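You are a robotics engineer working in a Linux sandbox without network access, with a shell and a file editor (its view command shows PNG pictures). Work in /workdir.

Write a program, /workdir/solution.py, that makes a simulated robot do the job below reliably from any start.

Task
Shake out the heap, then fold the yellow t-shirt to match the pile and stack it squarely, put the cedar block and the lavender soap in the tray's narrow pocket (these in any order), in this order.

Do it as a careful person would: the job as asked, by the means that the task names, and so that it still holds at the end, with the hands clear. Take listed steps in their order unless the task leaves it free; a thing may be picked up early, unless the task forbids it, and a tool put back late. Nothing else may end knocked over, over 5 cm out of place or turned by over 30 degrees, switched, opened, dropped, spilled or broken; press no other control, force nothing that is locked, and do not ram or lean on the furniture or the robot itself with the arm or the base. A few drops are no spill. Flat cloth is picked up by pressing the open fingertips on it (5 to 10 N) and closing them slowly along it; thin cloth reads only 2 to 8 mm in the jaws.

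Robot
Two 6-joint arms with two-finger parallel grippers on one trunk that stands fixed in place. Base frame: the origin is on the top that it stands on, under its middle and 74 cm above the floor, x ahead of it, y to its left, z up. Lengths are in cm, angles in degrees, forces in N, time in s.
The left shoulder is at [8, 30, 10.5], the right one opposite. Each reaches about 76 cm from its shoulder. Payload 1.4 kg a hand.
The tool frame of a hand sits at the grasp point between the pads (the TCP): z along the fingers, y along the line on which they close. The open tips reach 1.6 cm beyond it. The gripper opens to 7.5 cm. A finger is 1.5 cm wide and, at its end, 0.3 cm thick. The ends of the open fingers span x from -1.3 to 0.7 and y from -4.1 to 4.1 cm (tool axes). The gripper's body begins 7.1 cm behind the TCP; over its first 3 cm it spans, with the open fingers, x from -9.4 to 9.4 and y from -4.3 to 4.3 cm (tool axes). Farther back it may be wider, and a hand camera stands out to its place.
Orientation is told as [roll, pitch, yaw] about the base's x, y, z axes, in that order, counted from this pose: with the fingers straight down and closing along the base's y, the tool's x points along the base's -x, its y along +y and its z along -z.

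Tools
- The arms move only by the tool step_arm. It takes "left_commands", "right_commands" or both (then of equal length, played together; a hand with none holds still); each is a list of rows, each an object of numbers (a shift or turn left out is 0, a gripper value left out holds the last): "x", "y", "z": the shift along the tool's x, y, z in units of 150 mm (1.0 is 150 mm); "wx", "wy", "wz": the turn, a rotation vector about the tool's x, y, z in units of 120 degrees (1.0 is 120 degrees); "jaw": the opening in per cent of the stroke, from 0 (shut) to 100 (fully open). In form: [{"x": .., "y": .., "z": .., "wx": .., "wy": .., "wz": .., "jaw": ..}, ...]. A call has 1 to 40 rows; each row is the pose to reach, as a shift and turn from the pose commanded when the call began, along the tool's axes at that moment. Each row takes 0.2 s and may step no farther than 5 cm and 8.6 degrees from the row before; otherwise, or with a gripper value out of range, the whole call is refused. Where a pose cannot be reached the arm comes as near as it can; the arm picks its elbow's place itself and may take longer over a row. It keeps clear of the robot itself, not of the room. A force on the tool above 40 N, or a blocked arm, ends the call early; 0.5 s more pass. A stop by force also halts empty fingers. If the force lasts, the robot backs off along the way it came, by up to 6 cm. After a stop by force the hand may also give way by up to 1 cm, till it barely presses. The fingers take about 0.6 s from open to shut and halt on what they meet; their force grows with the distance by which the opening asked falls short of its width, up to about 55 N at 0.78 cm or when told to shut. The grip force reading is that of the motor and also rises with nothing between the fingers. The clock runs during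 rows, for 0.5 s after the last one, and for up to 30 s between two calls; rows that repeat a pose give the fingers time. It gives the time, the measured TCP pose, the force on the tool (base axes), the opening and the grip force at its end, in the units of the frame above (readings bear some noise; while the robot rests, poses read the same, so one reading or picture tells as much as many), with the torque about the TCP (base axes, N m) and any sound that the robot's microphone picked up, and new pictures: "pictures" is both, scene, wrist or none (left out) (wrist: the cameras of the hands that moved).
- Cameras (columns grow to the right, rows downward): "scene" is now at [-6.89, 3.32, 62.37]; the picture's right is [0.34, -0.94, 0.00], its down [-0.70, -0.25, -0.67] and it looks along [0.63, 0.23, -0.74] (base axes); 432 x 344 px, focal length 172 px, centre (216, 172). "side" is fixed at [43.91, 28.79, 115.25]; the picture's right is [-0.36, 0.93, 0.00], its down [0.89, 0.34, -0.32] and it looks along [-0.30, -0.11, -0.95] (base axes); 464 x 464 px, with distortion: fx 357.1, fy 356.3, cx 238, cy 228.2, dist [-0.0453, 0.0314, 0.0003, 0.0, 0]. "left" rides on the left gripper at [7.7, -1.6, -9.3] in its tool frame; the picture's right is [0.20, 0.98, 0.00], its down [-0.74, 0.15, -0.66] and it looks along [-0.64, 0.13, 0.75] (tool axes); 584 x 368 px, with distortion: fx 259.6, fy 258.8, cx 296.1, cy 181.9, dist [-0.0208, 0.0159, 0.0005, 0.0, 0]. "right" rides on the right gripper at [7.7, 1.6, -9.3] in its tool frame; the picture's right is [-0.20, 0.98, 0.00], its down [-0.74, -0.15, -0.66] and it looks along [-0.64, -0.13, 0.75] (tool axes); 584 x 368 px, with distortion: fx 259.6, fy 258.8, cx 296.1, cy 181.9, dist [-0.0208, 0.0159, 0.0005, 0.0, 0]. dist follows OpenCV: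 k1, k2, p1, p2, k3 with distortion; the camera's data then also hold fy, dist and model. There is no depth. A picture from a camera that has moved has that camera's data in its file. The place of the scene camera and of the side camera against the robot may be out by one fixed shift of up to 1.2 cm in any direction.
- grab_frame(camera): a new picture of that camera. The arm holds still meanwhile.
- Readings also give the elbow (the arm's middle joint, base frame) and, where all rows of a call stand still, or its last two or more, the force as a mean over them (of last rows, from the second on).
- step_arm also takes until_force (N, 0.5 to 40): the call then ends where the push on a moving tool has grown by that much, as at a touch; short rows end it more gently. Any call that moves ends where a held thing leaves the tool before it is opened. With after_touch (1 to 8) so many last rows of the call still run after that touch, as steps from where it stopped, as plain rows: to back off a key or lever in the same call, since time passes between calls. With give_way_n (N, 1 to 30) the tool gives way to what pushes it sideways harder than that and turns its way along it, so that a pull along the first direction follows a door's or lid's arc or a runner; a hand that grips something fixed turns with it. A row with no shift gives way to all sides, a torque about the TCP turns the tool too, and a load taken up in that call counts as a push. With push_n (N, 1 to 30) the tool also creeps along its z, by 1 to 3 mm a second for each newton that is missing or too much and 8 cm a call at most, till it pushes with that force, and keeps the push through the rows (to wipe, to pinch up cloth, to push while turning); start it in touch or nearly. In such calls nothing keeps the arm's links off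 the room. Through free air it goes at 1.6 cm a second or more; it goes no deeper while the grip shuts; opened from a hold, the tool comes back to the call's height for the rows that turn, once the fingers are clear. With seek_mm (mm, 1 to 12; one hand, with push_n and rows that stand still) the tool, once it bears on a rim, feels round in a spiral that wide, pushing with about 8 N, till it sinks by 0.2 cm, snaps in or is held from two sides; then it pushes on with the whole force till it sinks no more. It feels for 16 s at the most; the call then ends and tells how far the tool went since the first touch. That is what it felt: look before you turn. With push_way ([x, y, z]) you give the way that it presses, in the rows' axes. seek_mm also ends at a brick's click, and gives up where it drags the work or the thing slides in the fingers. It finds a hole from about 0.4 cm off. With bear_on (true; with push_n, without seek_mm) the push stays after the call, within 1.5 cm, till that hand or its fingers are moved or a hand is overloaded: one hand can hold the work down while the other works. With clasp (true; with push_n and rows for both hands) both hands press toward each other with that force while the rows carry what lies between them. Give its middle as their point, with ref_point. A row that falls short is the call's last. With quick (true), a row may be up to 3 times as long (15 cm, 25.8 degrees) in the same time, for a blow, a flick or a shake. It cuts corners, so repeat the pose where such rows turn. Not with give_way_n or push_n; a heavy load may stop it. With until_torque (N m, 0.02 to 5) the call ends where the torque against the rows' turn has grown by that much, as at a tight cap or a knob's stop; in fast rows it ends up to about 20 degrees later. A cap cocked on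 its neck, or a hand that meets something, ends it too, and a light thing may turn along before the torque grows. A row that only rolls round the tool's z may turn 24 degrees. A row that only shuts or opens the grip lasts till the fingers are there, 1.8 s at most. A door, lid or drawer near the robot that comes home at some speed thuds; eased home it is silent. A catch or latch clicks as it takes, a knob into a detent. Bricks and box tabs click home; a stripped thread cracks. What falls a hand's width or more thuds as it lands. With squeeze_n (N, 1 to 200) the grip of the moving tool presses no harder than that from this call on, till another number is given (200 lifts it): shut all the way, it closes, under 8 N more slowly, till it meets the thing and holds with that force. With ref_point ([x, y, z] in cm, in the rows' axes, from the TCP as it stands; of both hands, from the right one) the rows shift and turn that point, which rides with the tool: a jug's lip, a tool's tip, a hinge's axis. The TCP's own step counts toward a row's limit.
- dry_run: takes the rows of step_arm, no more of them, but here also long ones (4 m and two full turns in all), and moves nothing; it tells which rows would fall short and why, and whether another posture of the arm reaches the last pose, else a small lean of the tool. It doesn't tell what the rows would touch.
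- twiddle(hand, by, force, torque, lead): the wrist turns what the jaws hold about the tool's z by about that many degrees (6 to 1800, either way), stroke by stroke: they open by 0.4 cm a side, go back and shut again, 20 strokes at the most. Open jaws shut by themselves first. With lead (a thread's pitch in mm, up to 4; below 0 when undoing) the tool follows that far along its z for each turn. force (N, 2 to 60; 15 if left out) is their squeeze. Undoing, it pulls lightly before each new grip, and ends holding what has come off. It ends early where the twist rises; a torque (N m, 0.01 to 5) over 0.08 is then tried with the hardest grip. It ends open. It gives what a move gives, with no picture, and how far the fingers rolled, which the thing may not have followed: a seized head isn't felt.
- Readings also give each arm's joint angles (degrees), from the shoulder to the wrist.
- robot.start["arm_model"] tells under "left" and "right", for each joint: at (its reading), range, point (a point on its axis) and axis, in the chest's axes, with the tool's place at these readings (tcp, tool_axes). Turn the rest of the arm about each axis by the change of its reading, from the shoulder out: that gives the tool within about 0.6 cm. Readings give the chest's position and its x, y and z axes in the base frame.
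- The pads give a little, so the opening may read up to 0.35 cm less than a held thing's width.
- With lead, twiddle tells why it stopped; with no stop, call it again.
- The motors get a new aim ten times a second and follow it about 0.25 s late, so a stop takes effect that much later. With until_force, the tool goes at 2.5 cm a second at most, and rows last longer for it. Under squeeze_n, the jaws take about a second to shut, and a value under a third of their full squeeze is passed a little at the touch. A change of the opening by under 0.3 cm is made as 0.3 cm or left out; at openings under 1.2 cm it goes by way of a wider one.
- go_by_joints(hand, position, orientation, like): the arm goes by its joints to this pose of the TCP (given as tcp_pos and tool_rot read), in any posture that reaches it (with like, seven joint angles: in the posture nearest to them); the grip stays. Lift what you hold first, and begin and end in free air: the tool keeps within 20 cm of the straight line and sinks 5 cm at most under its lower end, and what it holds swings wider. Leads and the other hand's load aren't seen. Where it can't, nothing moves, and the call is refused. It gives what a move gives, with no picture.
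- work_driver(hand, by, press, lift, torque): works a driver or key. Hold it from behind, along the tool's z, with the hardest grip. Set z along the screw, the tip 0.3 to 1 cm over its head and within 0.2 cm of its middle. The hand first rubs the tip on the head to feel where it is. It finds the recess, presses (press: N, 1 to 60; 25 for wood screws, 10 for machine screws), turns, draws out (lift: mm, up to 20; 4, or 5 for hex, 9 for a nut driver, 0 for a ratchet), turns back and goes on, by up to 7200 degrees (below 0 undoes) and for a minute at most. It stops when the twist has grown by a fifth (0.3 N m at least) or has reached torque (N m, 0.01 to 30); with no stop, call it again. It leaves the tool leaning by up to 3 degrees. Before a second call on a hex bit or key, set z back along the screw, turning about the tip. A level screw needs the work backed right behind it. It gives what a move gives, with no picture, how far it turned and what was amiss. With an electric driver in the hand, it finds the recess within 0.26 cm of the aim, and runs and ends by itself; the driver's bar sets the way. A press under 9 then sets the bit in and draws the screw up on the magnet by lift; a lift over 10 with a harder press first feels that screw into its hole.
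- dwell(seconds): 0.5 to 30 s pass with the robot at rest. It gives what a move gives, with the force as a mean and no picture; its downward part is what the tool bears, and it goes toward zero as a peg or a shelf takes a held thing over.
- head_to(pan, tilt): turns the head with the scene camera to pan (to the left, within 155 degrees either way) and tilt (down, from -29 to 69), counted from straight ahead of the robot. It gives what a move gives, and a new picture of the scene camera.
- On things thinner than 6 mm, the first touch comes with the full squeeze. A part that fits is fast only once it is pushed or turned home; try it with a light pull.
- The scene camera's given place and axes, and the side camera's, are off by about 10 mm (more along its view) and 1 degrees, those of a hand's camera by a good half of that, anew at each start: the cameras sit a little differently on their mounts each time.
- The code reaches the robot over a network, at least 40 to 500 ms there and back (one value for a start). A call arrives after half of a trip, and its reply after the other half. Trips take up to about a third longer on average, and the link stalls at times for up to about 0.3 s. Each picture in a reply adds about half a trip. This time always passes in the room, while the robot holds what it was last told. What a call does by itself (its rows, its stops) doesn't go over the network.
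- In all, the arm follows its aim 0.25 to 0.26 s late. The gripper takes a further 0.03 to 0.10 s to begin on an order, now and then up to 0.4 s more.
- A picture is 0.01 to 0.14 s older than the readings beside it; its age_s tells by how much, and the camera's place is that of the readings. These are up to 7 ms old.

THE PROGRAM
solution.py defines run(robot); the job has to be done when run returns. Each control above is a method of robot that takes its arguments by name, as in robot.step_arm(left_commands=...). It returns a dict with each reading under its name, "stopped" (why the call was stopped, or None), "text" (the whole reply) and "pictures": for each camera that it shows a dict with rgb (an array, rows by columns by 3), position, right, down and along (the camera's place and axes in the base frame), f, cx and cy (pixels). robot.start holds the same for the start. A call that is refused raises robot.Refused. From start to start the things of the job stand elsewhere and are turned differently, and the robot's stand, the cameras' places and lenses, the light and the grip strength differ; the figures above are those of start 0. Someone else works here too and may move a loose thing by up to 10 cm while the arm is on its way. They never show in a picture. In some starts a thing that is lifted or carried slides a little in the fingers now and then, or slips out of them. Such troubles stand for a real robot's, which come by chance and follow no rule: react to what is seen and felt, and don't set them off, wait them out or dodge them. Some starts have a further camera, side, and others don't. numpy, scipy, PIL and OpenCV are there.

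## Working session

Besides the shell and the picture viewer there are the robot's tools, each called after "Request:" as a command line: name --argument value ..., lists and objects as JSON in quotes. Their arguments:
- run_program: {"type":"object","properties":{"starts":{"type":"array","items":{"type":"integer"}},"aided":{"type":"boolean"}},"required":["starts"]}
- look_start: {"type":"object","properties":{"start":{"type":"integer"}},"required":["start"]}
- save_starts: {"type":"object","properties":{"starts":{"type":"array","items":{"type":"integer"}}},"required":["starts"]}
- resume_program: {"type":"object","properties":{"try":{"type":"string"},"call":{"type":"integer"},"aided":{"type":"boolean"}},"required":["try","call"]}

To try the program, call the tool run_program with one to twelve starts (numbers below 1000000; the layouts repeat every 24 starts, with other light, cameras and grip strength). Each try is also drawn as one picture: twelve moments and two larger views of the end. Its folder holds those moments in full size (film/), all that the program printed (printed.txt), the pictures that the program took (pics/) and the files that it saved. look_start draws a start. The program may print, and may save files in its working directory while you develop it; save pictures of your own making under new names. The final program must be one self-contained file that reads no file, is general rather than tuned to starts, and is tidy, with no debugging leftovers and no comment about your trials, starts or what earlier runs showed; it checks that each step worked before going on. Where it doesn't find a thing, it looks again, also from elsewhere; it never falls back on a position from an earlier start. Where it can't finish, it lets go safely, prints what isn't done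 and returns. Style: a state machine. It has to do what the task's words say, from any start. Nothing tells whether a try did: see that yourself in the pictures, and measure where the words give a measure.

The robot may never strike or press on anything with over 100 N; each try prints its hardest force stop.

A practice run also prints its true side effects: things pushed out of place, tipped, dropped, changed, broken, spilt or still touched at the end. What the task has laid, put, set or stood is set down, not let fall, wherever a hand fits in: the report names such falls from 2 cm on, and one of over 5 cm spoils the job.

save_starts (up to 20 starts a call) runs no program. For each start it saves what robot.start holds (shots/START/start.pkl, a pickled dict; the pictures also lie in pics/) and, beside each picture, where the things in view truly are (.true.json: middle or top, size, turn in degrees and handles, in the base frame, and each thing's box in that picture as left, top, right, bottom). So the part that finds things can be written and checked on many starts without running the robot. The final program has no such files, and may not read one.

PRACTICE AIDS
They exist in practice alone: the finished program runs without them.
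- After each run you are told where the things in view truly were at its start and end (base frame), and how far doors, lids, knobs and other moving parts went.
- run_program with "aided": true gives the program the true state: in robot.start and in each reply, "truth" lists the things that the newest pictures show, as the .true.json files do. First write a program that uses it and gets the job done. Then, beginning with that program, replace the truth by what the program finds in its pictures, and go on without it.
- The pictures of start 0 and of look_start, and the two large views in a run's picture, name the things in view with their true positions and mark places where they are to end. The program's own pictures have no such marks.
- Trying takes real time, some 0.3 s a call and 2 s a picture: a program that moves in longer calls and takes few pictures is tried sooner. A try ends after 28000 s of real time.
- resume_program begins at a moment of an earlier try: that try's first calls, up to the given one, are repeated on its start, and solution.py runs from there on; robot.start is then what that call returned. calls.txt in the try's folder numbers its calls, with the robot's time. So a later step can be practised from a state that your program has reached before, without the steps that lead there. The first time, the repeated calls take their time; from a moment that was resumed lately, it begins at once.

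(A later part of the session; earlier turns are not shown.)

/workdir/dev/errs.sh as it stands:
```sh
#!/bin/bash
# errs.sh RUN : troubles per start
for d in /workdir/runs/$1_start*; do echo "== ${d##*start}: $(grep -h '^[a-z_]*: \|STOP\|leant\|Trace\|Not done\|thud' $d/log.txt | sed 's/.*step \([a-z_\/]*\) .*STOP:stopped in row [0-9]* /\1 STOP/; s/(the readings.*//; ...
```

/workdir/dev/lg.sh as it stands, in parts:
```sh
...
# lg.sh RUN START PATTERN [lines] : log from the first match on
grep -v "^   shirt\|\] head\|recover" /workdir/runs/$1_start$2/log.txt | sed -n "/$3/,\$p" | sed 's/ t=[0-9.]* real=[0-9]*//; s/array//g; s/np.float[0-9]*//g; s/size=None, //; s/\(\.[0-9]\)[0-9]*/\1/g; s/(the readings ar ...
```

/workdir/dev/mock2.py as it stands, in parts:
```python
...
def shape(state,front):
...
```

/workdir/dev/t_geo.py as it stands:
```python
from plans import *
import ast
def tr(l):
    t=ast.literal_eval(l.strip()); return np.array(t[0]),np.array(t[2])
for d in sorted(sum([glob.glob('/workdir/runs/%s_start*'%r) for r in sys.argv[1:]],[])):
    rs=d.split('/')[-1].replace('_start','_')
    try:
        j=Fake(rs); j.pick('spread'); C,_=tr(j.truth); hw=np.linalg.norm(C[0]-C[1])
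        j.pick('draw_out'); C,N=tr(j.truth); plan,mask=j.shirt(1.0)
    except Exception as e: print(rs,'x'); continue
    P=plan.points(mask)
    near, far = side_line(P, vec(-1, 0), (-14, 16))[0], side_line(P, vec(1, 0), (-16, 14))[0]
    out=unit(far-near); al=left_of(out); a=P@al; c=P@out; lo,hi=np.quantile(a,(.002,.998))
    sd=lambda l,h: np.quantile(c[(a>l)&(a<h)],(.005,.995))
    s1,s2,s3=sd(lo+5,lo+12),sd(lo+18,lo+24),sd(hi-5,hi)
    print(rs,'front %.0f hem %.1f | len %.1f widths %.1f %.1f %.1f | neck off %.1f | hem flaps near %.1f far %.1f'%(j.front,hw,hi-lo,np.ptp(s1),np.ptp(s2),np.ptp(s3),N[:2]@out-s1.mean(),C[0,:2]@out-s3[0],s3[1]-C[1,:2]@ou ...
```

Request:
run_program --starts '[482,488,490,492,494,497,506,519,520,523,524,513]' --aided true

```text
start 482: the program ran to its end; ended at 377 s after 188 calls; force stops 0; side effects: none; picture: runs/048_start482/film.png
truly, at the start (base frame, cm): yellow t-shirt middle [13.9, 5.1, 3.2], its own corners (two of the hem, then the upper outer ends) [[21.8, 5.5, 0.1], [14.6, 4.7, 0.1], [9.0, 15.0, 0.1], [19.3, -2.7, 0.1]], the middle of its top edge [5.5, 7.4, 0.5], 20% lying open; cedar block middle [23.2, -14.5, 1.0], turned 89.0 degrees; tray's narrow pocket top [1.3, 63.0, 0.4], turned 90.0 degrees; lavender soap middle [13.6, -18.6, 1.0], turned 63.0 degrees; folded t-shirt middle [18.9, 63.2, 3.6], turned 91.0 degrees; folded t-shirt middle [18.1, 63.1, 1.5], turned 89.0 degrees; drawer tray middle [15.5, 63.0, 1.3], turned 90.0 degrees
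truly, at the end (base frame, cm): yellow t-shirt middle [20.6, 63.6, 6.0], its own corners (two of the hem, then the upper outer ends) [[13.2, 63.6, 6.0], [14.6, 70.8, 5.5], [15.9, 62.7, 5.9], [15.2, 67.3, 6.1]], the middle of its top edge [8.3, 63.1, 4.5], 28% lying open; cedar block middle [1.3, 67.0, 1.5], turned 90.0 degrees; tray's narrow pocket top [2.3, 63.3, 0.4], turned 89.0 degrees; lavender soap middle [1.2, 59.4, 1.5], turned -91.0 degrees

start 488: the program ran to its end; ended at 366 s after 165 calls; force stops 0; side effects: none; picture: runs/048_start488/film.png
truly, at the start (base frame, cm): yellow t-shirt middle [35.0, -0.3, 3.2], its own corners (two of the hem, then the upper outer ends) [[43.0, -0.5, 0.1], [35.7, -0.7, 0.1], [31.0, 10.0, 0.1], [39.8, -8.4, 0.1]], the middle of its top edge [26.9, 2.7, 0.5], 20% lying open; cedar block middle [36.6, -24.4, 1.0], turned 73.0 degrees; tray's narrow pocket top [13.3, 53.0, 0.4], turned 90.0 degrees; lavender soap middle [28.6, -26.4, 1.0], turned 76.0 degrees; folded t-shirt middle [30.9, 53.3, 3.6], turned 91.0 degrees; folded t-shirt middle [30.1, 53.1, 1.5], turned 89.0 degrees; drawer tray middle [27.5, 53.1, 1.3], turned 90.0 degrees
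truly, at the end (base frame, cm): yellow t-shirt middle [32.8, 53.5, 5.9], its own corners (two of the hem, then the upper outer ends) [[25.0, 51.8, 5.2], [24.2, 59.5, 5.6], [31.0, 48.3, 5.8], [26.7, 59.2, 6.1]], the middle of its top edge [21.1, 54.2, 4.8], 27% lying open; cedar block middle [13.8, 57.9, 1.5], turned 89.0 degrees; tray's narrow pocket top [14.3, 53.8, 0.4], turned 88.0 degrees; lavender soap middle [13.5, 50.3, 1.5], turned 88.0 degrees

start 490: the program ran to its end; ended at 613 s after 639 calls; force stops 0; side effects: none; picture: runs/048_start490/film.png
truly, at the start (base frame, cm): yellow t-shirt middle [21.2, 0.7, 3.2], its own corners (two of the hem, then the upper outer ends) [[28.8, 3.2, 0.1], [22.0, 0.5, 0.1], [14.0, 9.0, 0.1], [28.5, -5.3, 0.1]], the middle of its top edge [12.6, 0.8, 0.5], 21% lying open; cedar block middle [33.4, -19.1, 1.0], turned 82.0 degrees; tray's narrow pocket top [11.3, 58.0, 0.4], turned 90.0 degrees; lavender soap middle [21.2, -22.2, 1.0], turned 114.0 degrees; folded t-shirt middle [28.9, 58.2, 3.6], turned 91.0 degrees; folded t-shirt middle [28.1, 58.1, 1.5], turned 89.0 degrees; drawer tray middle [25.5, 58.0, 1.3], turned 90.0 degrees
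truly, at the end (base frame, cm): yellow t-shirt middle [31.5, 58.3, 5.8], its own corners (two of the hem, then the upper outer ends) [[23.9, 56.6, 5.4], [22.5, 65.2, 5.4], [29.9, 53.1, 5.9], [25.9, 64.7, 6.2]], the middle of its top edge [19.2, 60.9, 4.7], 29% lying open; cedar block middle [13.0, 62.7, 1.5], turned 85.0 degrees; tray's narrow pocket top [12.9, 59.0, 0.4], turned 87.0 degrees; lavender soap middle [14.6, -29.2, 1.0], turned 117.0 degrees

start 492: the program ran to its end; ended at 352 s after 153 calls; force stops 0; side effects: none; picture: runs/048_start492/film.png
truly, at the start (base frame, cm): yellow t-shirt middle [28.9, -11.4, 3.2], its own corners (two of the hem, then the upper outer ends) [[36.4, -13.8, 0.1], [29.4, -11.9, 0.1], [27.9, -0.4, 0.1], [31.2, -20.5, 0.1]], the middle of its top edge [21.9, -6.2, 0.5], 20% lying open; cedar block middle [39.6, -33.1, 1.0], turned 76.0 degrees; tray's narrow pocket top [15.8, 44.0, 0.4], turned 89.0 degrees; lavender soap middle [28.3, -35.6, 1.0], turned 84.0 degrees; folded t-shirt middle [33.3, 44.0, 3.6], turned 90.0 degrees; folded t-shirt middle [32.6, 43.9, 1.5], turned 88.0 degrees; drawer tray middle [30.0, 43.8, 1.3], turned 89.0 degrees
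truly, at the end (base frame, cm): yellow t-shirt middle [35.9, 43.3, 6.0], its own corners (two of the hem, then the upper outer ends) [[27.3, 42.4, 5.1], [28.5, 48.4, 5.5], [33.1, 40.5, 6.1], [31.3, 46.7, 7.1]], the middle of its top edge [24.2, 42.7, 4.8], 28% lying open; cedar block middle [16.7, 53.0, 1.5], turned 87.0 degrees; tray's narrow pocket top [16.5, 44.6, 0.4], turned 87.0 degrees; lavender soap middle [16.1, 45.5, 1.5], turned 87.0 degrees

start 494: the program ran to its end; ended at 397 s after 164 calls; force stops 0; side effects: none; picture: runs/048_start494/film.png
truly, at the start (base frame, cm): yellow t-shirt middle [30.9, -0.4, 3.2], its own corners (two of the hem, then the upper outer ends) [[38.8, -1.1, 0.1], [31.5, -0.8, 0.1], [27.4, 10.1, 0.1], [35.2, -8.8, 0.1]], the middle of its top edge [22.9, 3.1, 0.5], 21% lying open; cedar block middle [36.5, -26.5, 1.0], turned 94.0 degrees; tray's narrow pocket top [12.5, 54.1, 0.4], turned 89.0 degrees; lavender soap middle [26.8, -27.1, 1.0], turned 84.0 degrees; folded t-shirt middle [30.1, 54.1, 3.6], turned 90.0 degrees; folded t-shirt middle [29.3, 54.0, 1.5], turned 88.0 degrees; drawer tray middle [26.7, 53.9, 1.3], turned 89.0 degrees
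truly, at the end (base frame, cm): yellow t-shirt middle [31.8, 53.8, 5.9], its own corners (two of the hem, then the upper outer ends) [[26.6, 52.2, 5.3], [26.2, 60.2, 5.5], [27.5, 49.7, 5.8], [24.4, 58.2, 5.8]], the middle of its top edge [19.7, 54.9, 4.8], 30% lying open; cedar block middle [12.9, 58.5, 1.5], turned 87.0 degrees; tray's narrow pocket top [13.4, 54.1, 0.4], turned 89.0 degrees; lavender soap middle [12.6, 50.9, 1.5], turned 88.0 degrees

start 497: the program ran to its end; ended at 382 s after 166 calls; force stops 0; side effects: none; picture: runs/048_start497/film.png
truly, at the start (base frame, cm): yellow t-shirt middle [25.6, 12.6, 3.2], its own corners (two of the hem, then the upper outer ends) [[32.9, 15.8, 0.1], [26.4, 12.5, 0.1], [17.6, 20.2, 0.1], [33.4, 7.3, 0.1]], the middle of its top edge [17.0, 11.9, 0.5], 20% lying open; cedar block middle [37.2, -17.1, 1.0], turned 110.0 degrees; tray's narrow pocket top [13.0, 64.5, 0.4], turned 88.0 degrees; lavender soap middle [29.3, -15.1, 1.0], turned 108.0 degrees; folded t-shirt middle [30.6, 64.0, 3.6], turned 88.0 degrees; folded t-shirt middle [29.9, 64.0, 1.5], turned 87.0 degrees; drawer tray middle [27.2, 63.9, 1.3], turned 88.0 degrees
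truly, at the end (base frame, cm): yellow t-shirt middle [33.0, 64.3, 5.9], its own corners (two of the hem, then the upper outer ends) [[26.1, 61.3, 5.3], [27.1, 72.0, 5.6], [29.5, 60.2, 6.0], [28.0, 67.9, 6.2]], the middle of its top edge [20.2, 64.6, 3.8], 31% lying open; cedar block middle [14.8, 69.1, 1.5], turned -95.0 degrees; tray's narrow pocket top [14.7, 65.5, 0.4], turned 85.0 degrees; lavender soap middle [13.9, 61.5, 1.5], turned -95.0 degrees

start 506: the program ran to its end; ended at 413 s after 214 calls; force stops 1, the hardest at 40 N; side effects: none; picture: runs/048_start506/film.png
truly, at the start (base frame, cm): yellow t-shirt middle [13.9, 5.1, 3.2], its own corners (two of the hem, then the upper outer ends) [[21.8, 5.5, 0.1], [14.6, 4.7, 0.1], [9.0, 15.0, 0.1], [19.3, -2.7, 0.1]], the middle of its top edge [5.5, 7.4, 0.5], 20% lying open; cedar block middle [23.2, -14.5, 1.0], turned 89.0 degrees; tray's narrow pocket top [1.3, 63.0, 0.4], turned 90.0 degrees; lavender soap middle [13.6, -18.6, 1.0], turned 63.0 degrees; folded t-shirt middle [18.9, 63.2, 3.6], turned 91.0 degrees; folded t-shirt middle [18.1, 63.1, 1.5], turned 89.0 degrees; drawer tray middle [15.5, 63.0, 1.3], turned 90.0 degrees
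truly, at the end (base frame, cm): yellow t-shirt middle [21.5, 62.0, 5.9], its own corners (two of the hem, then the upper outer ends) [[11.2, 54.7, 6.0], [12.8, 66.4, 5.6], [17.7, 57.6, 5.7], [16.9, 62.9, 6.3]], the middle of its top edge [10.5, 60.1, 5.4], 28% lying open; cedar block middle [1.7, 67.0, 1.5], turned 88.0 degrees; tray's narrow pocket top [2.5, 63.3, 0.4], turned 89.0 degrees; lavender soap middle [1.5, 59.3, 1.5], turned -91.0 degrees

start 519: the program ran to its end; ended at 388 s after 192 calls; force stops 0; side effects: none; picture: runs/048_start519/film.png
truly, at the start (base frame, cm): yellow t-shirt middle [22.7, 6.5, 3.2], its own corners (two of the hem, then the upper outer ends) [[30.5, 8.0, 0.1], [23.4, 6.3, 0.1], [16.5, 15.7, 0.1], [29.2, -0.4, 0.1]], the middle of its top edge [14.1, 7.7, 0.5], 20% lying open; cedar block middle [32.8, -21.9, 1.0], turned 98.0 degrees; tray's narrow pocket top [10.1, 57.9, 0.4], turned 91.0 degrees; lavender soap middle [21.1, -23.1, 1.0], turned 94.0 degrees; folded t-shirt middle [27.7, 58.3, 3.6], turned 91.0 degrees; folded t-shirt middle [26.9, 58.1, 1.5], turned 90.0 degrees; drawer tray middle [24.3, 58.0, 1.3], turned 91.0 degrees
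truly, at the end (base frame, cm): yellow t-shirt middle [30.2, 58.9, 6.0], its own corners (two of the hem, then the upper outer ends) [[23.3, 54.5, 5.3], [23.0, 66.2, 5.4], [26.6, 54.8, 5.6], [25.1, 62.8, 6.4]], the middle of its top edge [17.8, 60.5, 4.7], 28% lying open; cedar block middle [11.2, 63.4, 1.5], turned -92.0 degrees; tray's narrow pocket top [11.6, 59.4, 0.4], turned 88.0 degrees; lavender soap middle [10.9, 55.6, 1.5], turned -92.0 degrees

start 520: the program ran to its end; ended at 370 s after 183 calls; force stops 0; side effects: none; picture: runs/048_start520/film.png
truly, at the start (base frame, cm): yellow t-shirt middle [21.7, 0.8, 3.2], its own corners (two of the hem, then the upper outer ends) [[29.5, 2.2, 0.1], [22.4, 0.6, 0.1], [15.7, 10.1, 0.1], [28.1, -6.2, 0.1]], the middle of its top edge [13.1, 2.1, 0.5], 21% lying open; cedar block middle [31.0, -21.0, 1.0], turned 110.0 degrees; tray's narrow pocket top [8.0, 59.8, 0.4], turned 86.0 degrees; lavender soap middle [22.6, -23.2, 1.0], turned 105.0 degrees; folded t-shirt middle [25.5, 58.9, 3.6], turned 87.0 degrees; folded t-shirt middle [24.8, 59.1, 1.5], turned 86.0 degrees; drawer tray middle [22.2, 58.9, 1.3], turned 86.0 degrees
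truly, at the end (base frame, cm): yellow t-shirt middle [28.0, 59.2, 6.0], its own corners (two of the hem, then the upper outer ends) [[20.8, 57.3, 5.7], [23.1, 65.6, 5.2], [21.5, 55.5, 6.5], [23.6, 65.1, 6.8]], the middle of its top edge [16.2, 60.5, 4.8], 28% lying open; cedar block middle [9.3, 64.6, 1.5], turned -98.0 degrees; tray's narrow pocket top [9.2, 60.8, 0.4], turned 84.0 degrees; lavender soap middle [8.0, 57.0, 1.5], turned -96.0 degrees

start 523: the program ran to its end; ended at 415 s after 241 calls; force stops 2, the hardest at 40 N; side effects: none; picture: runs/048_start523/film.png
truly, at the start (base frame, cm): yellow t-shirt middle [18.6, 9.1, 3.2], its own corners (two of the hem, then the upper outer ends) [[26.3, 11.1, 0.1], [19.3, 8.9, 0.1], [11.8, 17.8, 0.1], [25.5, 2.7, 0.1]], the middle of its top edge [9.9, 9.7, 0.5], 21% lying open; cedar block middle [22.8, -15.7, 1.0], turned 73.0 degrees; tray's narrow pocket top [1.3, 63.0, 0.4], turned 90.0 degrees; lavender soap middle [14.6, -17.6, 1.0], turned 84.0 degrees; folded t-shirt middle [18.9, 63.2, 3.6], turned 91.0 degrees; folded t-shirt middle [18.1, 63.1, 1.5], turned 89.0 degrees; drawer tray middle [15.5, 63.0, 1.3], turned 90.0 degrees
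truly, at the end (base frame, cm): yellow t-shirt middle [25.2, -12.0, 1.2], its own corners (two of the hem, then the upper outer ends) [[20.8, -20.2, 1.7], [29.2, -21.6, 1.2], [22.6, -17.3, 1.3], [28.1, -15.1, 1.2]], the middle of its top edge [22.0, -22.6, 0.2], 28% lying open; cedar block middle [2.0, 68.2, 1.5], turned 84.0 degrees; tray's narrow pocket top [2.6, 64.6, 0.4], turned 86.0 degrees; lavender soap middle [1.6, 60.6, 1.5], turned -93.0 degrees

start 524: the program ran to its end; ended at 399 s after 195 calls; force stops 0; side effects: none; picture: runs/048_start524/film.png
truly, at the start (base frame, cm): yellow t-shirt middle [17.0, 6.7, 3.2], its own corners (two of the hem, then the upper outer ends) [[25.0, 6.6, 0.1], [17.7, 6.3, 0.1], [12.7, 16.8, 0.1], [22.0, -1.3, 0.1]], the middle of its top edge [8.8, 9.5, 0.5], 20% lying open; cedar block middle [34.6, -18.4, 1.0], turned 73.0 degrees; tray's narrow pocket top [11.3, 58.0, 0.4], turned 90.0 degrees; lavender soap middle [22.0, -20.5, 1.0], turned 73.0 degrees; folded t-shirt middle [28.9, 58.2, 3.6], turned 91.0 degrees; folded t-shirt middle [28.1, 58.1, 1.5], turned 89.0 degrees; drawer tray middle [25.5, 58.0, 1.3], turned 90.0 degrees
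truly, at the end (base frame, cm): yellow t-shirt middle [31.0, 58.3, 6.0], its own corners (two of the hem, then the upper outer ends) [[23.5, 56.9, 5.2], [22.8, 63.0, 5.3], [28.7, 55.2, 6.1], [26.1, 64.0, 6.5]], the middle of its top edge [19.3, 58.4, 4.8], 28% lying open; cedar block middle [11.7, 62.1, 1.5], turned 90.0 degrees; tray's narrow pocket top [12.1, 58.2, 0.4], turned 88.0 degrees; lavender soap middle [11.4, 54.5, 1.5], turned 88.0 degrees

start 513: the program ran to its end; ended at 464 s after 221 calls; force stops 0; side effects: none; picture: runs/048_start513/film.png
truly, at the start (base frame, cm): yellow t-shirt middle [33.5, 8.4, 3.2], its own corners (two of the hem, then the upper outer ends) [[41.4, 7.8, 0.1], [34.1, 8.0, 0.1], [29.9, 18.8, 0.1], [37.9, 0.1, 0.1]], the middle of its top edge [25.5, 11.8, 0.5], 21% lying open; cedar block middle [39.7, -13.0, 1.0], turned 90.0 degrees; tray's narrow pocket top [16.3, 63.0, 0.4], turned 90.0 degrees; lavender soap middle [27.1, -13.1, 1.0], turned 85.0 degrees; folded t-shirt middle [33.9, 63.2, 3.6], turned 91.0 degrees; folded t-shirt middle [33.1, 63.1, 1.5], turned 89.0 degrees; drawer tray middle [30.5, 63.0, 1.3], turned 90.0 degrees
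truly, at the end (base frame, cm): yellow t-shirt middle [39.9, 64.5, 5.7], its own corners (two of the hem, then the upper outer ends) [[47.7, 60.5, 6.4], [50.7, 70.8, 3.8], [40.6, 59.8, 5.8], [43.9, 69.9, 5.2]], the middle of its top edge [50.7, 64.7, 2.3], 26% lying open; cedar block middle [18.4, 67.1, 1.5], turned 88.0 degrees; tray's narrow pocket top [18.2, 63.7, 0.4], turned 88.0 degrees; lavender soap middle [17.5, 59.6, 1.5], turned 90.0 degrees
```

```bash
cd /workdir/dev; ./errs.sh 048; rm -f ../out/a.png; python3 final.py 048 482 488 490 492 494 497 506 519 520 524 513; for s in 482 488 490 492 494 497 506 519 520 523 524 513; do echo $s $(grep "take_fold/pinch" ../runs/048_start$s/log.txt | grep -o " o[0-9.]* g[0-9]*" | uniq | tr -d '\n' | cut -c1-150); done; python3 t_geo.py 048
```

```text
== 482: 
== 488: 
== 490: clear_area: the fingers missed the soap|3 clear_area: the right hand finds no way to its place|hand_over/put/bring STOP(right hand): the held thing left the tool|hand_over: a thing slipped from the right hand|stow/bring STOP(left hand): the held thing left the tool|stow: a thing slipped from the left hand|4 hand_over: the right hand finds no way to its place|Not done: the soap is not in its place.|
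== 492: 
== 494: 
== 497: 
== 506: draw_up: the fingers caught too little cloth|draw_up/take_fold/pinch STOP(right hand): the force on the tool passed its limit at 40 N |draw_up: the fingers caught too little cloth|Not done: the shirt is not in its place.|
== 513: 2 stack: the fingers caught too little cloth|stack/take_fold/pinch STOP(left hand): the arm was blocked (arm near the other arm)|stack: the fingers caught too little cloth|stack/take_fold/pinch STOP(left hand): the arm was blocked (arm near the other arm)|stack: the fingers caught too little cloth|Not done: the shirt is not in its place.|
== 519: 2 stack: the fingers caught too little cloth|
== 520: clear_area: the fingers missed the soap|
== 523: fold_far: the fingers caught too little cloth|draw_up/take_fold/pinch STOP(left hand): the force on the tool passed its limit at 40 N |draw_up: the fingers caught too little cloth|draw_up/take_fold/pinch STOP(left hand): the force on the tool passed its limit at 40 N |2 draw_up: the fingers caught too little cloth|draw_up/follow/carry STOP(left hand): the held thing left the tool|draw_up: a hand fell short of its way|Not done: the shirt is not in its place.|
== 524: stow: the fingers missed the soap|
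482 collar+0.5 fold+0.2 R-0.6 L+0.9 23.7x19.1 f0.94 tray [16.4 64.9] -1.0 was [15.5, 63.0] 0.0
488 collar-0.3 fold-0.8 R-0.6 L-0.1 21.9x18.2 f0.96 tray [28.6 53.3] -1.0 was [27.5, 53.1] 0.0
490 collar+1.0 fold-0.3 R+0.3 L+0.1 23.6x19.3 f0.93 tray [27.1 59.4] -2.5 was [25.5, 58.0] 0.0
492 collar-1.2 fold+0.3 R+0.3 L-0.7 21.9x18.5 f0.95 tray [28.9 42.3] -2.5 was [30.0, 43.8] -1.0
494 collar+0.3 fold-0.4 R+0.3 L+0.5 22.8x19.6 f0.95 tray [27.9 54.6] -1.0 was [26.7, 53.9] -1.0
497 collar+1.1 fold-0.4 R+0.7 L+0.6 23.6x20.2 f0.94 tray [29.6 64.8] -4.5 was [27.2, 63.9] -2.0
506 collar-1.2 fold-0.2 R+2.4 L-0.5 21.5x20.7 f0.88 tray [16.3 62.5] -1.0 was [15.5, 63.0] 0.0
519 collar+0.5 fold-0.3 R-0.3 L+0.3 23.1x18.9 f0.91 tray [25.8 58.1] -2.5 was [24.3, 58.0] 1.0
520 collar-0.6 fold+0.2 R-1.1 L+0.6 22.6x18.5 f0.95 tray [23.2 57.9] -6.5 was [22.2, 58.9] -4.0
524 collar-0.4 fold-0.2 R-0.6 L+0.6 22.2x19.0 f0.96 tray [25.9 57.3] -1.5 was [25.5, 58.0] 0.0
513 collar-5.7 fold+2.6 R-2.2 L+0.8 19.8x17.5 f0.97 tray [31.4 61.3] -2.0 was [30.5, 63.0] 0.0
482 o0.53 g54 o0.37 g55 o0.61 g55 o0.36 g55
488 o0.54 g51 o0.58 g50 o0.54 g50 o0.43 g50
490 o0.51 g53 o0.39 g53
492 o0.62 g56 o0.55 g56 o0.64 g56 o0.42 g56
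494 o0.49 g54 o0.46 g54 o0.51 g54 o0.43 g54
497 o0.48 g60 o0.55 g60 o0.53 g60 o0.46 g60
506 o0.63 g54 o0.17 g55 o3.72 g0 o3.65 g0 o0.65 g55 o0.25 g55 o3.65 g0 o0.63 g54 o0.34 g55 o0.5 g55 o0.36 g55
519 o0.6 g59 o0.34 g59 o0.53 g59 o0.28 g59 o3.73 g0 o3.68 g0 o0.61 g58 o0.25 g59 o3.71 g0 o3.65 g0 o0.59 g59 o0.24 g58
520 o0.51 g51 o0.46 g51 o0.48 g51 o0.45 g51
523 o0.17 g52 o0.51 g52 o3.67 g0 o3.71 g0 o3.67 g0 o3.71 g0 o3.67 g0 o3.71 g0 o3.67 g0 o3.71 g0 o3.67 g0 o3.71 g0 o3.67 g0 o3.71 g0 o3.67 g0 o3.71 g0 o0.
524 o0.53 g50 o0.62 g50 o0.55 g50 o0.36 g50
513 o0.48 g58 o0.32 g59 o0.25 g59 o0.0 g45 o3.65 g0 o3.7 g0 o0.66 g49 o0.0 g45 o3.66 g0 o3.7 g0 o3.66 g0 o3.7 g0 o3.66 g0 o3.7 g0 o3.66 g0 o3.7 g0 o3.66
048_482 front 37 hem 23.7 | len 41.6 widths 17.4 17.8 17.5 | neck off -0.8 | hem flaps near 8.4 far 3.6
048_488 front 52 hem 23.8 | len 42.7 widths 17.8 17.8 17.5 | neck off 0.2 | hem flaps near 7.4 far 3.5
048_490 front 47 hem 23.5 | len 42.4 widths 17.1 17.5 17.7 | neck off 1.6 | hem flaps near 9.1 far 3.3
048_492 front 52 hem 25.2 | len 41.7 widths 18.0 18.3 17.5 | neck off -0.7 | hem flaps near 7.5 far 4.7
048_494 front 52 hem 24.4 | len 41.0 widths 18.3 18.5 17.5 | neck off 0.0 | hem flaps near 7.5 far 3.8
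048_497 front 52 hem 23.0 | len 41.8 widths 17.8 18.3 18.0 | neck off 0.7 | hem flaps near 7.6 far 4.4
048_506 front 37 hem 25.4 | len 42.3 widths 18.0 17.7 18.4 | neck off -0.5 | hem flaps near 3.3 far 5.7
048_513 front 52 hem 23.4 | len 42.4 widths 17.1 16.8 17.3 | neck off 1.0 | hem flaps near 4.6 far 3.3
048_519 front 47 hem 23.3 | len 41.7 widths 17.5 17.7 17.7 | neck off 0.1 | hem flaps near 4.9 far 2.8
048_520 front 47 hem 24.1 | len 40.5 widths 17.3 18.0 18.0 | neck off -0.3 | hem flaps near 6.9 far 5.6
048_523 front 37 hem 24.3 | len 42.0 widths 18.8 18.3 18.2 | neck off -1.8 | hem flaps near 6.3 far 4.8
048_524 front 47 hem 23.6 | len 41.7 widths 18.0 17.8 17.0 | neck off -0.9 | hem flaps near 7.0 far 4.8
```

View /workdir/out/a.png

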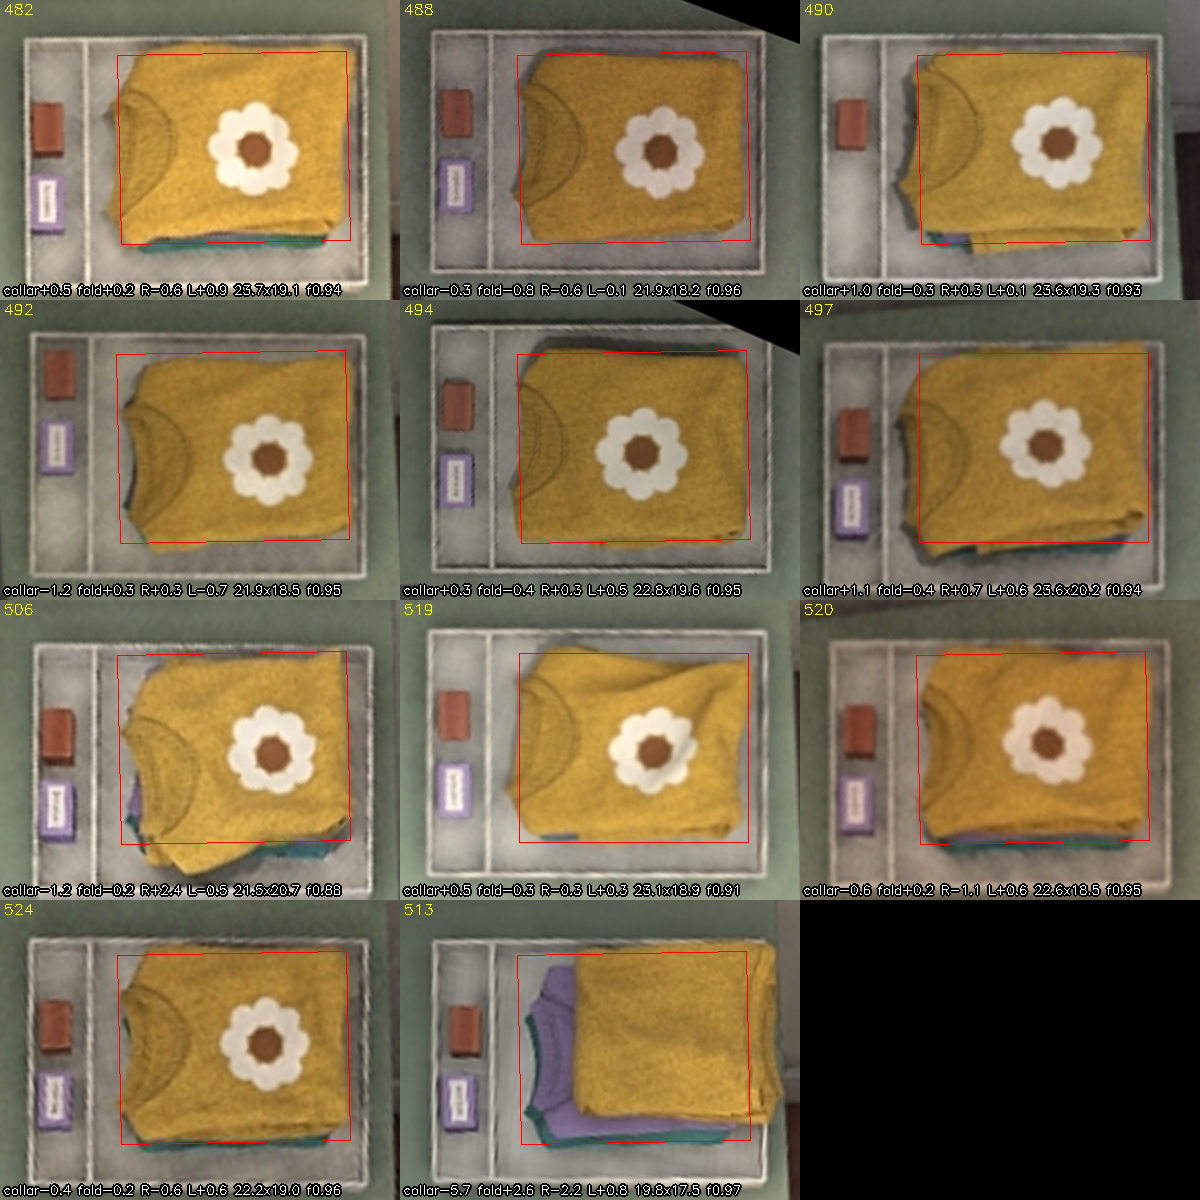

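```bash
cd /workdir/dev; f(){ grep "take_fold\|^fold \[\|^lean\|caught\|   dry\|follow\|   >" ../runs/048_start$1/log.txt | sed -n '/^fold \[/,$p' | sed 's/\([0-9]\.[0-9]\)[0-9]\{3,\}/\1/g; s/the readings are from after the stop.*measured one//; s/ real=[0-9]*//; s/step //; s/take_fold.//' | cut -c1-215 | head -$2; }; echo 506; f 506 26; echo 513; f 513 40 | awk '!/   >/ || c++<3'
```

```text
506
fold [25.8 -5.3] 19.8 -3.4 21.8
lean [ 16.5   -5.4   0.7         20.5  27.
[108] draw_up/pinch t=222.1 | l [33.9,-5.5,2.5] [-14,21,12] F[2,0,6] o0.63 g54 | r [16.8,-6.0,1.6] [-13,-28,20] F[-2,0,11] o0.17 g55
[109] draw_up/pinch t=224.9 | l [38.9,4.7,13.8] [-21,14,11] F[1,-1,0] o3.72 g0 | r [21.3,-15.8,10.3] [-13,-28,21] F[-1,2,2] o3.65 g0
draw_up: the fingers caught too little cloth
fold [26.0 -4.9] 19.1 -4.8 21.2
lean [ 17.0  -4.8   0.7         19.1  27.
[121] draw_up/pinch t=238.6 STOP:stopped in row 16 (right hand): the force on the tool passed its limit at 40 N ( | l [33.6,-5.2,2.9] [-14,21,11] F[-3,2,1] o0.65 g55 | r [17.1,-5.1,1.8] [-12,-28,19] F[0,0,0] o0.25 g
[122] draw_up/pinch t=241.4 | l [38.6,5.0,13.3] [-20,13,9] F[0,-1,0] o3.65 g0 | r [22.0,-15.2,10.3] [-13,-27,19] F[0,3,1] o3.65 g0
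draw_up: the fingers caught too little cloth
fold [26.2 -4.7] 19.1 -5.6 21.0
lean [ 17.2  -4.4   0.7         18.3  27.
[134] draw_up/pinch t=256.0 | l [34.0,-4.9,2.5] [-13,21,11] F[-1,1,3] o0.63 g54 | r [17.3,-4.8,1.6] [-12,-28,18] F[0,1,6] o0.34 g55
[135] draw_up/follow/carry t=260.0 | l [36.2,21.0,8.3] [-25,12,4] F[-1,-1,0] o0.61 g55 | r [20.2,18.3,7.4] [28,-28,0] F[0,-4,0] o0.32 g55
fold [28.7 -1.9] 19.4 -2.5 20.7
lean [ 19.5  -2.2   5.1         21.4  27.
[146] stack/pinch t=284.9 | l [36.7,-1.6,6.9] [-14,21,14] F[2,0,6] o0.5 g55 | r [19.6,-3.5,6.1] [-14,-28,22] F[-2,-2,8] o0.36 g55
[147] stack/follow/carry t=290.4 | l [34.4,-14.3,9.6] [-30,-7,-15] F[-6,9,-3] o0.48 g55 | r [18.7,-16.5,9.1] [5,-12,-9] F[1,2,1] o0.29 g55
513
fold [28.2 -5.3 ] 17.3 -2.2 20.7
lean [ 19.7   -5.5   0.7         21.7   27.
[89] draw_up/pinch t=236.1 | l [34.9,-6.3,2.4] [-15,22,6] F[4,-3,6] o0.48 g58 | r [20.7,-5.8,2.0] [-12,-29,22] F[-2,0,10] o0.32 g59
[90] draw_up/follow/carry t=240.2 | l [35.9,20.9,7.3] [-25,13,-5] F[1,-1,0] o0.47 g59 | r [21.7,18.4,7.4] [29,-28,-2] F[-1,-5,0] o0.29 g59
fold [24.3 -1.5] 10.1 8.6 21.0
lean [ 16.0   -3.4   5.1         32.6  27.
[101] stack/pinch t=267.6 | l [30.9,-0.9,6.7] [-14,21,17] F[1,0,5] o0.25 g59 | r [16.7,-4.4,5.2] [-12,-27,32] F[1,0,0] o0.0 g45
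[102] stack/pinch t=270.5 | l [36.1,9.9,17.2] [-21,13,16] F[-1,0,-1] o3.65 g0 | r [21.7,-14.0,15.1] [-13,-28,32] F[0,2,2] o3.7 g0
stack: the fingers caught too little cloth
fold [27.1 -1.8] 13.7 -1.9 19.9
lean [ 18.6  -2.1   5.1         22.0  27.
[114] stack/pinch t=287.6 | l [34.0,-2.9,6.7] [-16,22,6] F[2,-2,6] o0.66 g49 | r [19.2,-3.1,5.4] [-13,-27,22] F[-1,0,2] o0.0 g45
[115] stack/pinch t=290.5 | l [39.0,8.0,17.4] [-24,6,5] F[1,-1,0] o3.66 g0 | r [24.2,-12.7,15.1] [-13,-27,22] F[0,3,1] o3.7 g0
stack: the fingers caught too little cloth
fold [28.5 -2.5] 14.3 -11.1 21.2
   dry left : row 2 (row 2:  the other arm; short by 0.5 cm and 1.0 degrees; another posture of the arm reaches the l
lean [ 20.2  -1.5   5.1         12.8  22.
[128] stack/pinch t=304.3 | l [34.9,-3.2,13.3] [-26,12,-6] F[0,0,0] o3.66 g0 | r [21.0,-3.6,12.4] [-13,-22,12] F[-2,-4,-2] o3.7 g0
   > right hand out of reach, approached as far as the arm can: row 6 (row 6: the arm would meet the other arm; short by 1.1 cm and 0.0 degrees)
[129] stack/pinch t=305.2 | l [34.8,-3.2,13.3] [-26,12,-6] F[-3,2,-1] o3.66 g0 | r [21.0,-3.6,12.4] [-12,-22,13] F[-1,-4,-1] o3.7 g0
   > right hand out of reach, approached as far as the arm can: row 1 (row 1: the arm would meet the other arm; short by 1.1 cm and 0.0 degrees)
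[130] stack/pinch t=306.2 | l [34.9,-3.3,12.6] [-25,13,-6] F[-2,1,-1] o3.66 g0 | r [21.1,-3.2,12.0] [-12,-22,12] F[0,-1,1] o3.7 g0
   > left hand out of reach, approached as far as the arm can: row 1 (row 1: the arm would meet the other arm; short by 2.0 cm and 3.0 degrees)
[131] stack/pinch t=307.5 STOP:stopped in row 3 (left hand): the arm was blocked (arm near the other arm); the commanded pose is now the measured one | l [34.9,-3.3,12.6] [-25,13,-6] F[1,-1,0] o3.66 g0 | r [21.1,-3.
stack: the fingers caught too little cloth
fold [28.5  -2.5] 14.2 -11.2 21.3
   dry left : row 2 (row 2:  the other arm; short by 0.5 cm and 1.0 degrees; another posture of the arm reaches the l
lean [ 20.2  -1.4   5.1         12.7  22.
[144] stack/pinch t=322.0 | l [35.7,-2.9,11.9] [-25,12,-7] F[-1,2,-1] o3.66 g0 | r [20.9,-3.3,12.0] [-12,-22,12] F[-1,-4,-2] o3.7 g0
[145] stack/pinch t=322.9 STOP:stopped in row 1 (left hand): the arm was blocked (arm near the other arm); the commanded pose is now the measured one | l [35.7,-3.0,12.1] [-25,12,-7] F[1,-1,2] o3.66 g0 | r [20.9,-3.
[146] stack/pinch t=325.1 | l [35.5,-3.1,13.2] [-26,11,-7] F[-3,2,-2] o3.66 g0 | r [20.7,-2.4,11.5] [-12,-22,13] F[0,0,0] o3.7 g0
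[147] stack/pinch t=326.5 | l [40.1,6.2,18.5] [-29,-1,-5] F[-2,1,-1] o3.66 g0 | r [25.8,-12.0,15.0] [-13,-22,12] F[1,3,1] o3.7 g0
stack: the fingers caught too little cloth
```

```bash
cd /workdir/dev; f(){ grep "take_fold\|^fold \[\|^lean\|caught\|   dry\|follow\|   >" ../runs/048_start$1/log.txt | sed -n '/^fold \[/,$p' | sed 's/\([0-9]\.[0-9]\)[0-9]\{3,\}/\1/g; s/the readings are from after the stop.*measured one//; s/ real=[0-9]*//; s/step //; s/take_fold.//' | cut -c1-215; }; f 523 | awk '!/   >/ || c++<3' | awk '!/o3.67 g0/ || /STOP/ || d++<2' | head -50; grep "^errors" ../runs/048_start{523,506,513,519,482}/log.txt | cut -c9-
```

```text
fold [27.2 -4.6 ] 20.2 -6.9 21.3
   dry right : row 3 (row 3:  the robot's body; short by 4.7 cm and 0.0 degrees; no clear posture reaches the last po
   dry right : row 3 (row 3:  the robot's body; short by 2.7 cm and 0.0 degrees; no clear posture reaches the last po
lean [ 17.9   -4.0   0.7         17.0  17.
[119] draw_up/pinch t=234.5 STOP:stopped in row 19 (left hand): the force on the tool passed its limit at 40 N ( | l [35.8,-6.6,2.3] [-22,26,1] F[6,-3,2] o0.17 g52 | r [16.9,-2.2,2.6] [-14,-18,21] F[1,0,2] o0.51 g52
[120] draw_up/pinch t=238.5 | l [40.2,4.1,13.6] [-29,11,-1] F[-2,1,-1] o3.67 g0 | r [22.3,-12.0,10.6] [-13,-17,20] F[1,3,1] o3.71 g0
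draw_up: the fingers caught too little cloth
fold [27.3 -4.6] 20.4 -10.6 21.3
   dry right : row 3 (row 3:  the robot's body; short by 4.9 cm and 0.0 degrees; no clear posture reaches the last po
   dry right : row 3 (row 3:  the robot's body; short by 2.8 cm and 0.0 degrees; no clear posture reaches the last po
lean [ 18.0  -3.3   0.7         13.3   17.
[134] draw_up/pinch t=251.9 STOP:stopped in row 16 (left hand): the force on the tool passed its limit at 40 N ( | l [36.1,-7.2,3.0] [-24,22,-4] F[2,-2,2] o3.67 g0 | r [16.8,-1.3,2.5] [-12,-17,17] F[1,-2,1] o3.71 g0
[135] draw_up/pinch t=254.4 | l [41.0,3.5,13.4] [-30,8,-4] F[-3,0,-1] o3.67 g0 | r [22.4,-11.4,10.8] [-13,-18,17] F[1,3,1] o3.71 g0
draw_up: the fingers caught too little cloth
fold [27.1 -4.7] 20.2 -9.4 21.4
   dry right : row 3 (row 3:  the robot's body; short by 4.9 cm and 0.0 degrees; no clear posture reaches the last po
   dry right : row 3 (row 3:  the robot's body; short by 2.8 cm and 0.0 degrees; no clear posture reaches the last po
   dry right : row 3 (row 3:  the robot's body; short by 1.4 cm and 0.0 degrees; no clear posture reaches the last po
lean [ 17.6  -3.7   0.7         14.5  27.
   > right hand out of reach, approached as far as the arm can: row 10 (row 10: the arm would meet the robot's body; short by 0.4 cm and 0.0 degrees)
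   > right hand out of reach, approached as far as the arm can: row 1 (row 1: the arm would meet the robot's body; short by 1.7 cm and 1.0 degrees)
   > right hand out of reach, approached as far as the arm can: row 1 (row 1: the arm would meet the robot's body; short by 2.7 cm and 1.0 degrees)
draw_up: the fingers caught too little cloth
fold [27.1 -4.7] 20.1 -10.5 21.4
   dry right : row 3 (row 3:  the robot's body; short by 4.9 cm and 0.0 degrees; no clear posture reaches the last po
   dry right : row 3 (row 3:  the robot's body; short by 2.8 cm and 0.0 degrees; no clear posture reaches the last po
lean [ 18.0  -3.5   0.7         13.4  17.
[166] draw_up/pinch t=286.5 | l [35.6,-6.9,2.2] [-23,24,-2] F[6,-2,7] o0.14 g41 | r [16.7,-1.0,2.2] [-12,-18,17] F[-1,2,12] o0.34 g52
[167] draw_up/follow/carry t=287.4 | l [35.5,-6.7,2.4] [-21,22,-3] F[9,-5,2] o0.14 g40 | r [16.8,-1.1,2.4] [-10,-19,16] F[-1,3,8] o0.34 g52
[168] draw_up/follow/carry t=288.8 STOP:stopped in row 2 (left hand): the held thing left the tool; the commanded pose is now the measured one | l [35.4,-6.9,3.6] [-20,18,-4] F[1,0,0] o0.0 g22 | r [16.7,-1.1,2.6] [-
048_start523/log.txt:errors left 4 [ 0.3  0.7 -0.2  3.3 -0.1  1.1  0.  -0.1  0.6  0.1  0.1  0.1]
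048_start523/log.txt:errors right 4 [ 0.   0.3  0.2  4.9  0.1  3.7  0.4  0.6 -0.4 -0.3  0.1  0. ]
048_start506/log.txt:errors left 4 [-0.   0.1  0.1 -1.3  1.2  5.1  0.4 -0.1  0.2  0.1  0.1  0.1]
048_start506/log.txt:errors right 4 [ 0.7 -0.  -0.1 -1.2 -3.   0.3 -0.5  0.1  0.8 -0.1 -0.3 -0.1]
048_start513/log.txt:errors left 4 [ 0.8  1.  -0.1  1.5 -1.4 -2.   0.2 -0.1  1.4 -0.   0.1 -0. ]
048_start513/log.txt:errors right 4 [-0.4  0.5 -0.2 -2.2  0.6 -0.5 -0.1  0.4  0.5 -0.3 -0.1 -0.1]
048_start519/log.txt:errors left 4 [ 0.1  0.6  0.2  2.8 -0.7  2.2  0.2  0.8 -0.8 -0.3  0.1  0.1]
048_start519/log.txt:errors right 4 [ 0.3 -0.   0.  -1.4 -1.7  2.7  0.   0.4  0.4 -0.3 -0.   0. ]
048_start482/log.txt:errors left 4 [-0.2  0.   0.2 -1.1  1.3  5.8  0.2 -0.2 -0.4  0.2  0.1  0.1]
048_start482/log.txt:errors right 4 [ 0.8 -0.  -0.1 -1.2 -3.  -0.   0.   0.1  0.3 -0.1 -0.1 -0.1]
```

```bash
cd /workdir/dev; rm -f ../out/a.png; S=6 X=10,45 Y=-28,20 Z=1.5 N=5 python3 plans.py fold_far:-1,draw_out,fold_half,fetch_tray,draw_up:0 048_523 048_506 048_482; mv ../out/a.png ../out/b.png; S=6 X=10,45 Y=-28,20 Z=6.2 N=5 python3 plans.py draw_up,shift_tray,stack:0,stack:1,stack:2 048_513 048_519; python3 -c "
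import cv2,numpy as np
L=[cv2.imread('/workdir/out/%s.png'%n) for n in 'ba']
w=max(a.shape[1] for a in L)
cv2.imwrite('/workdir/out/a.png',np.vstack([np.pad(a,((0,0),(0,w-a.shape[1]),(0,0))) for a in L]))"
```

```text
(no output)
```

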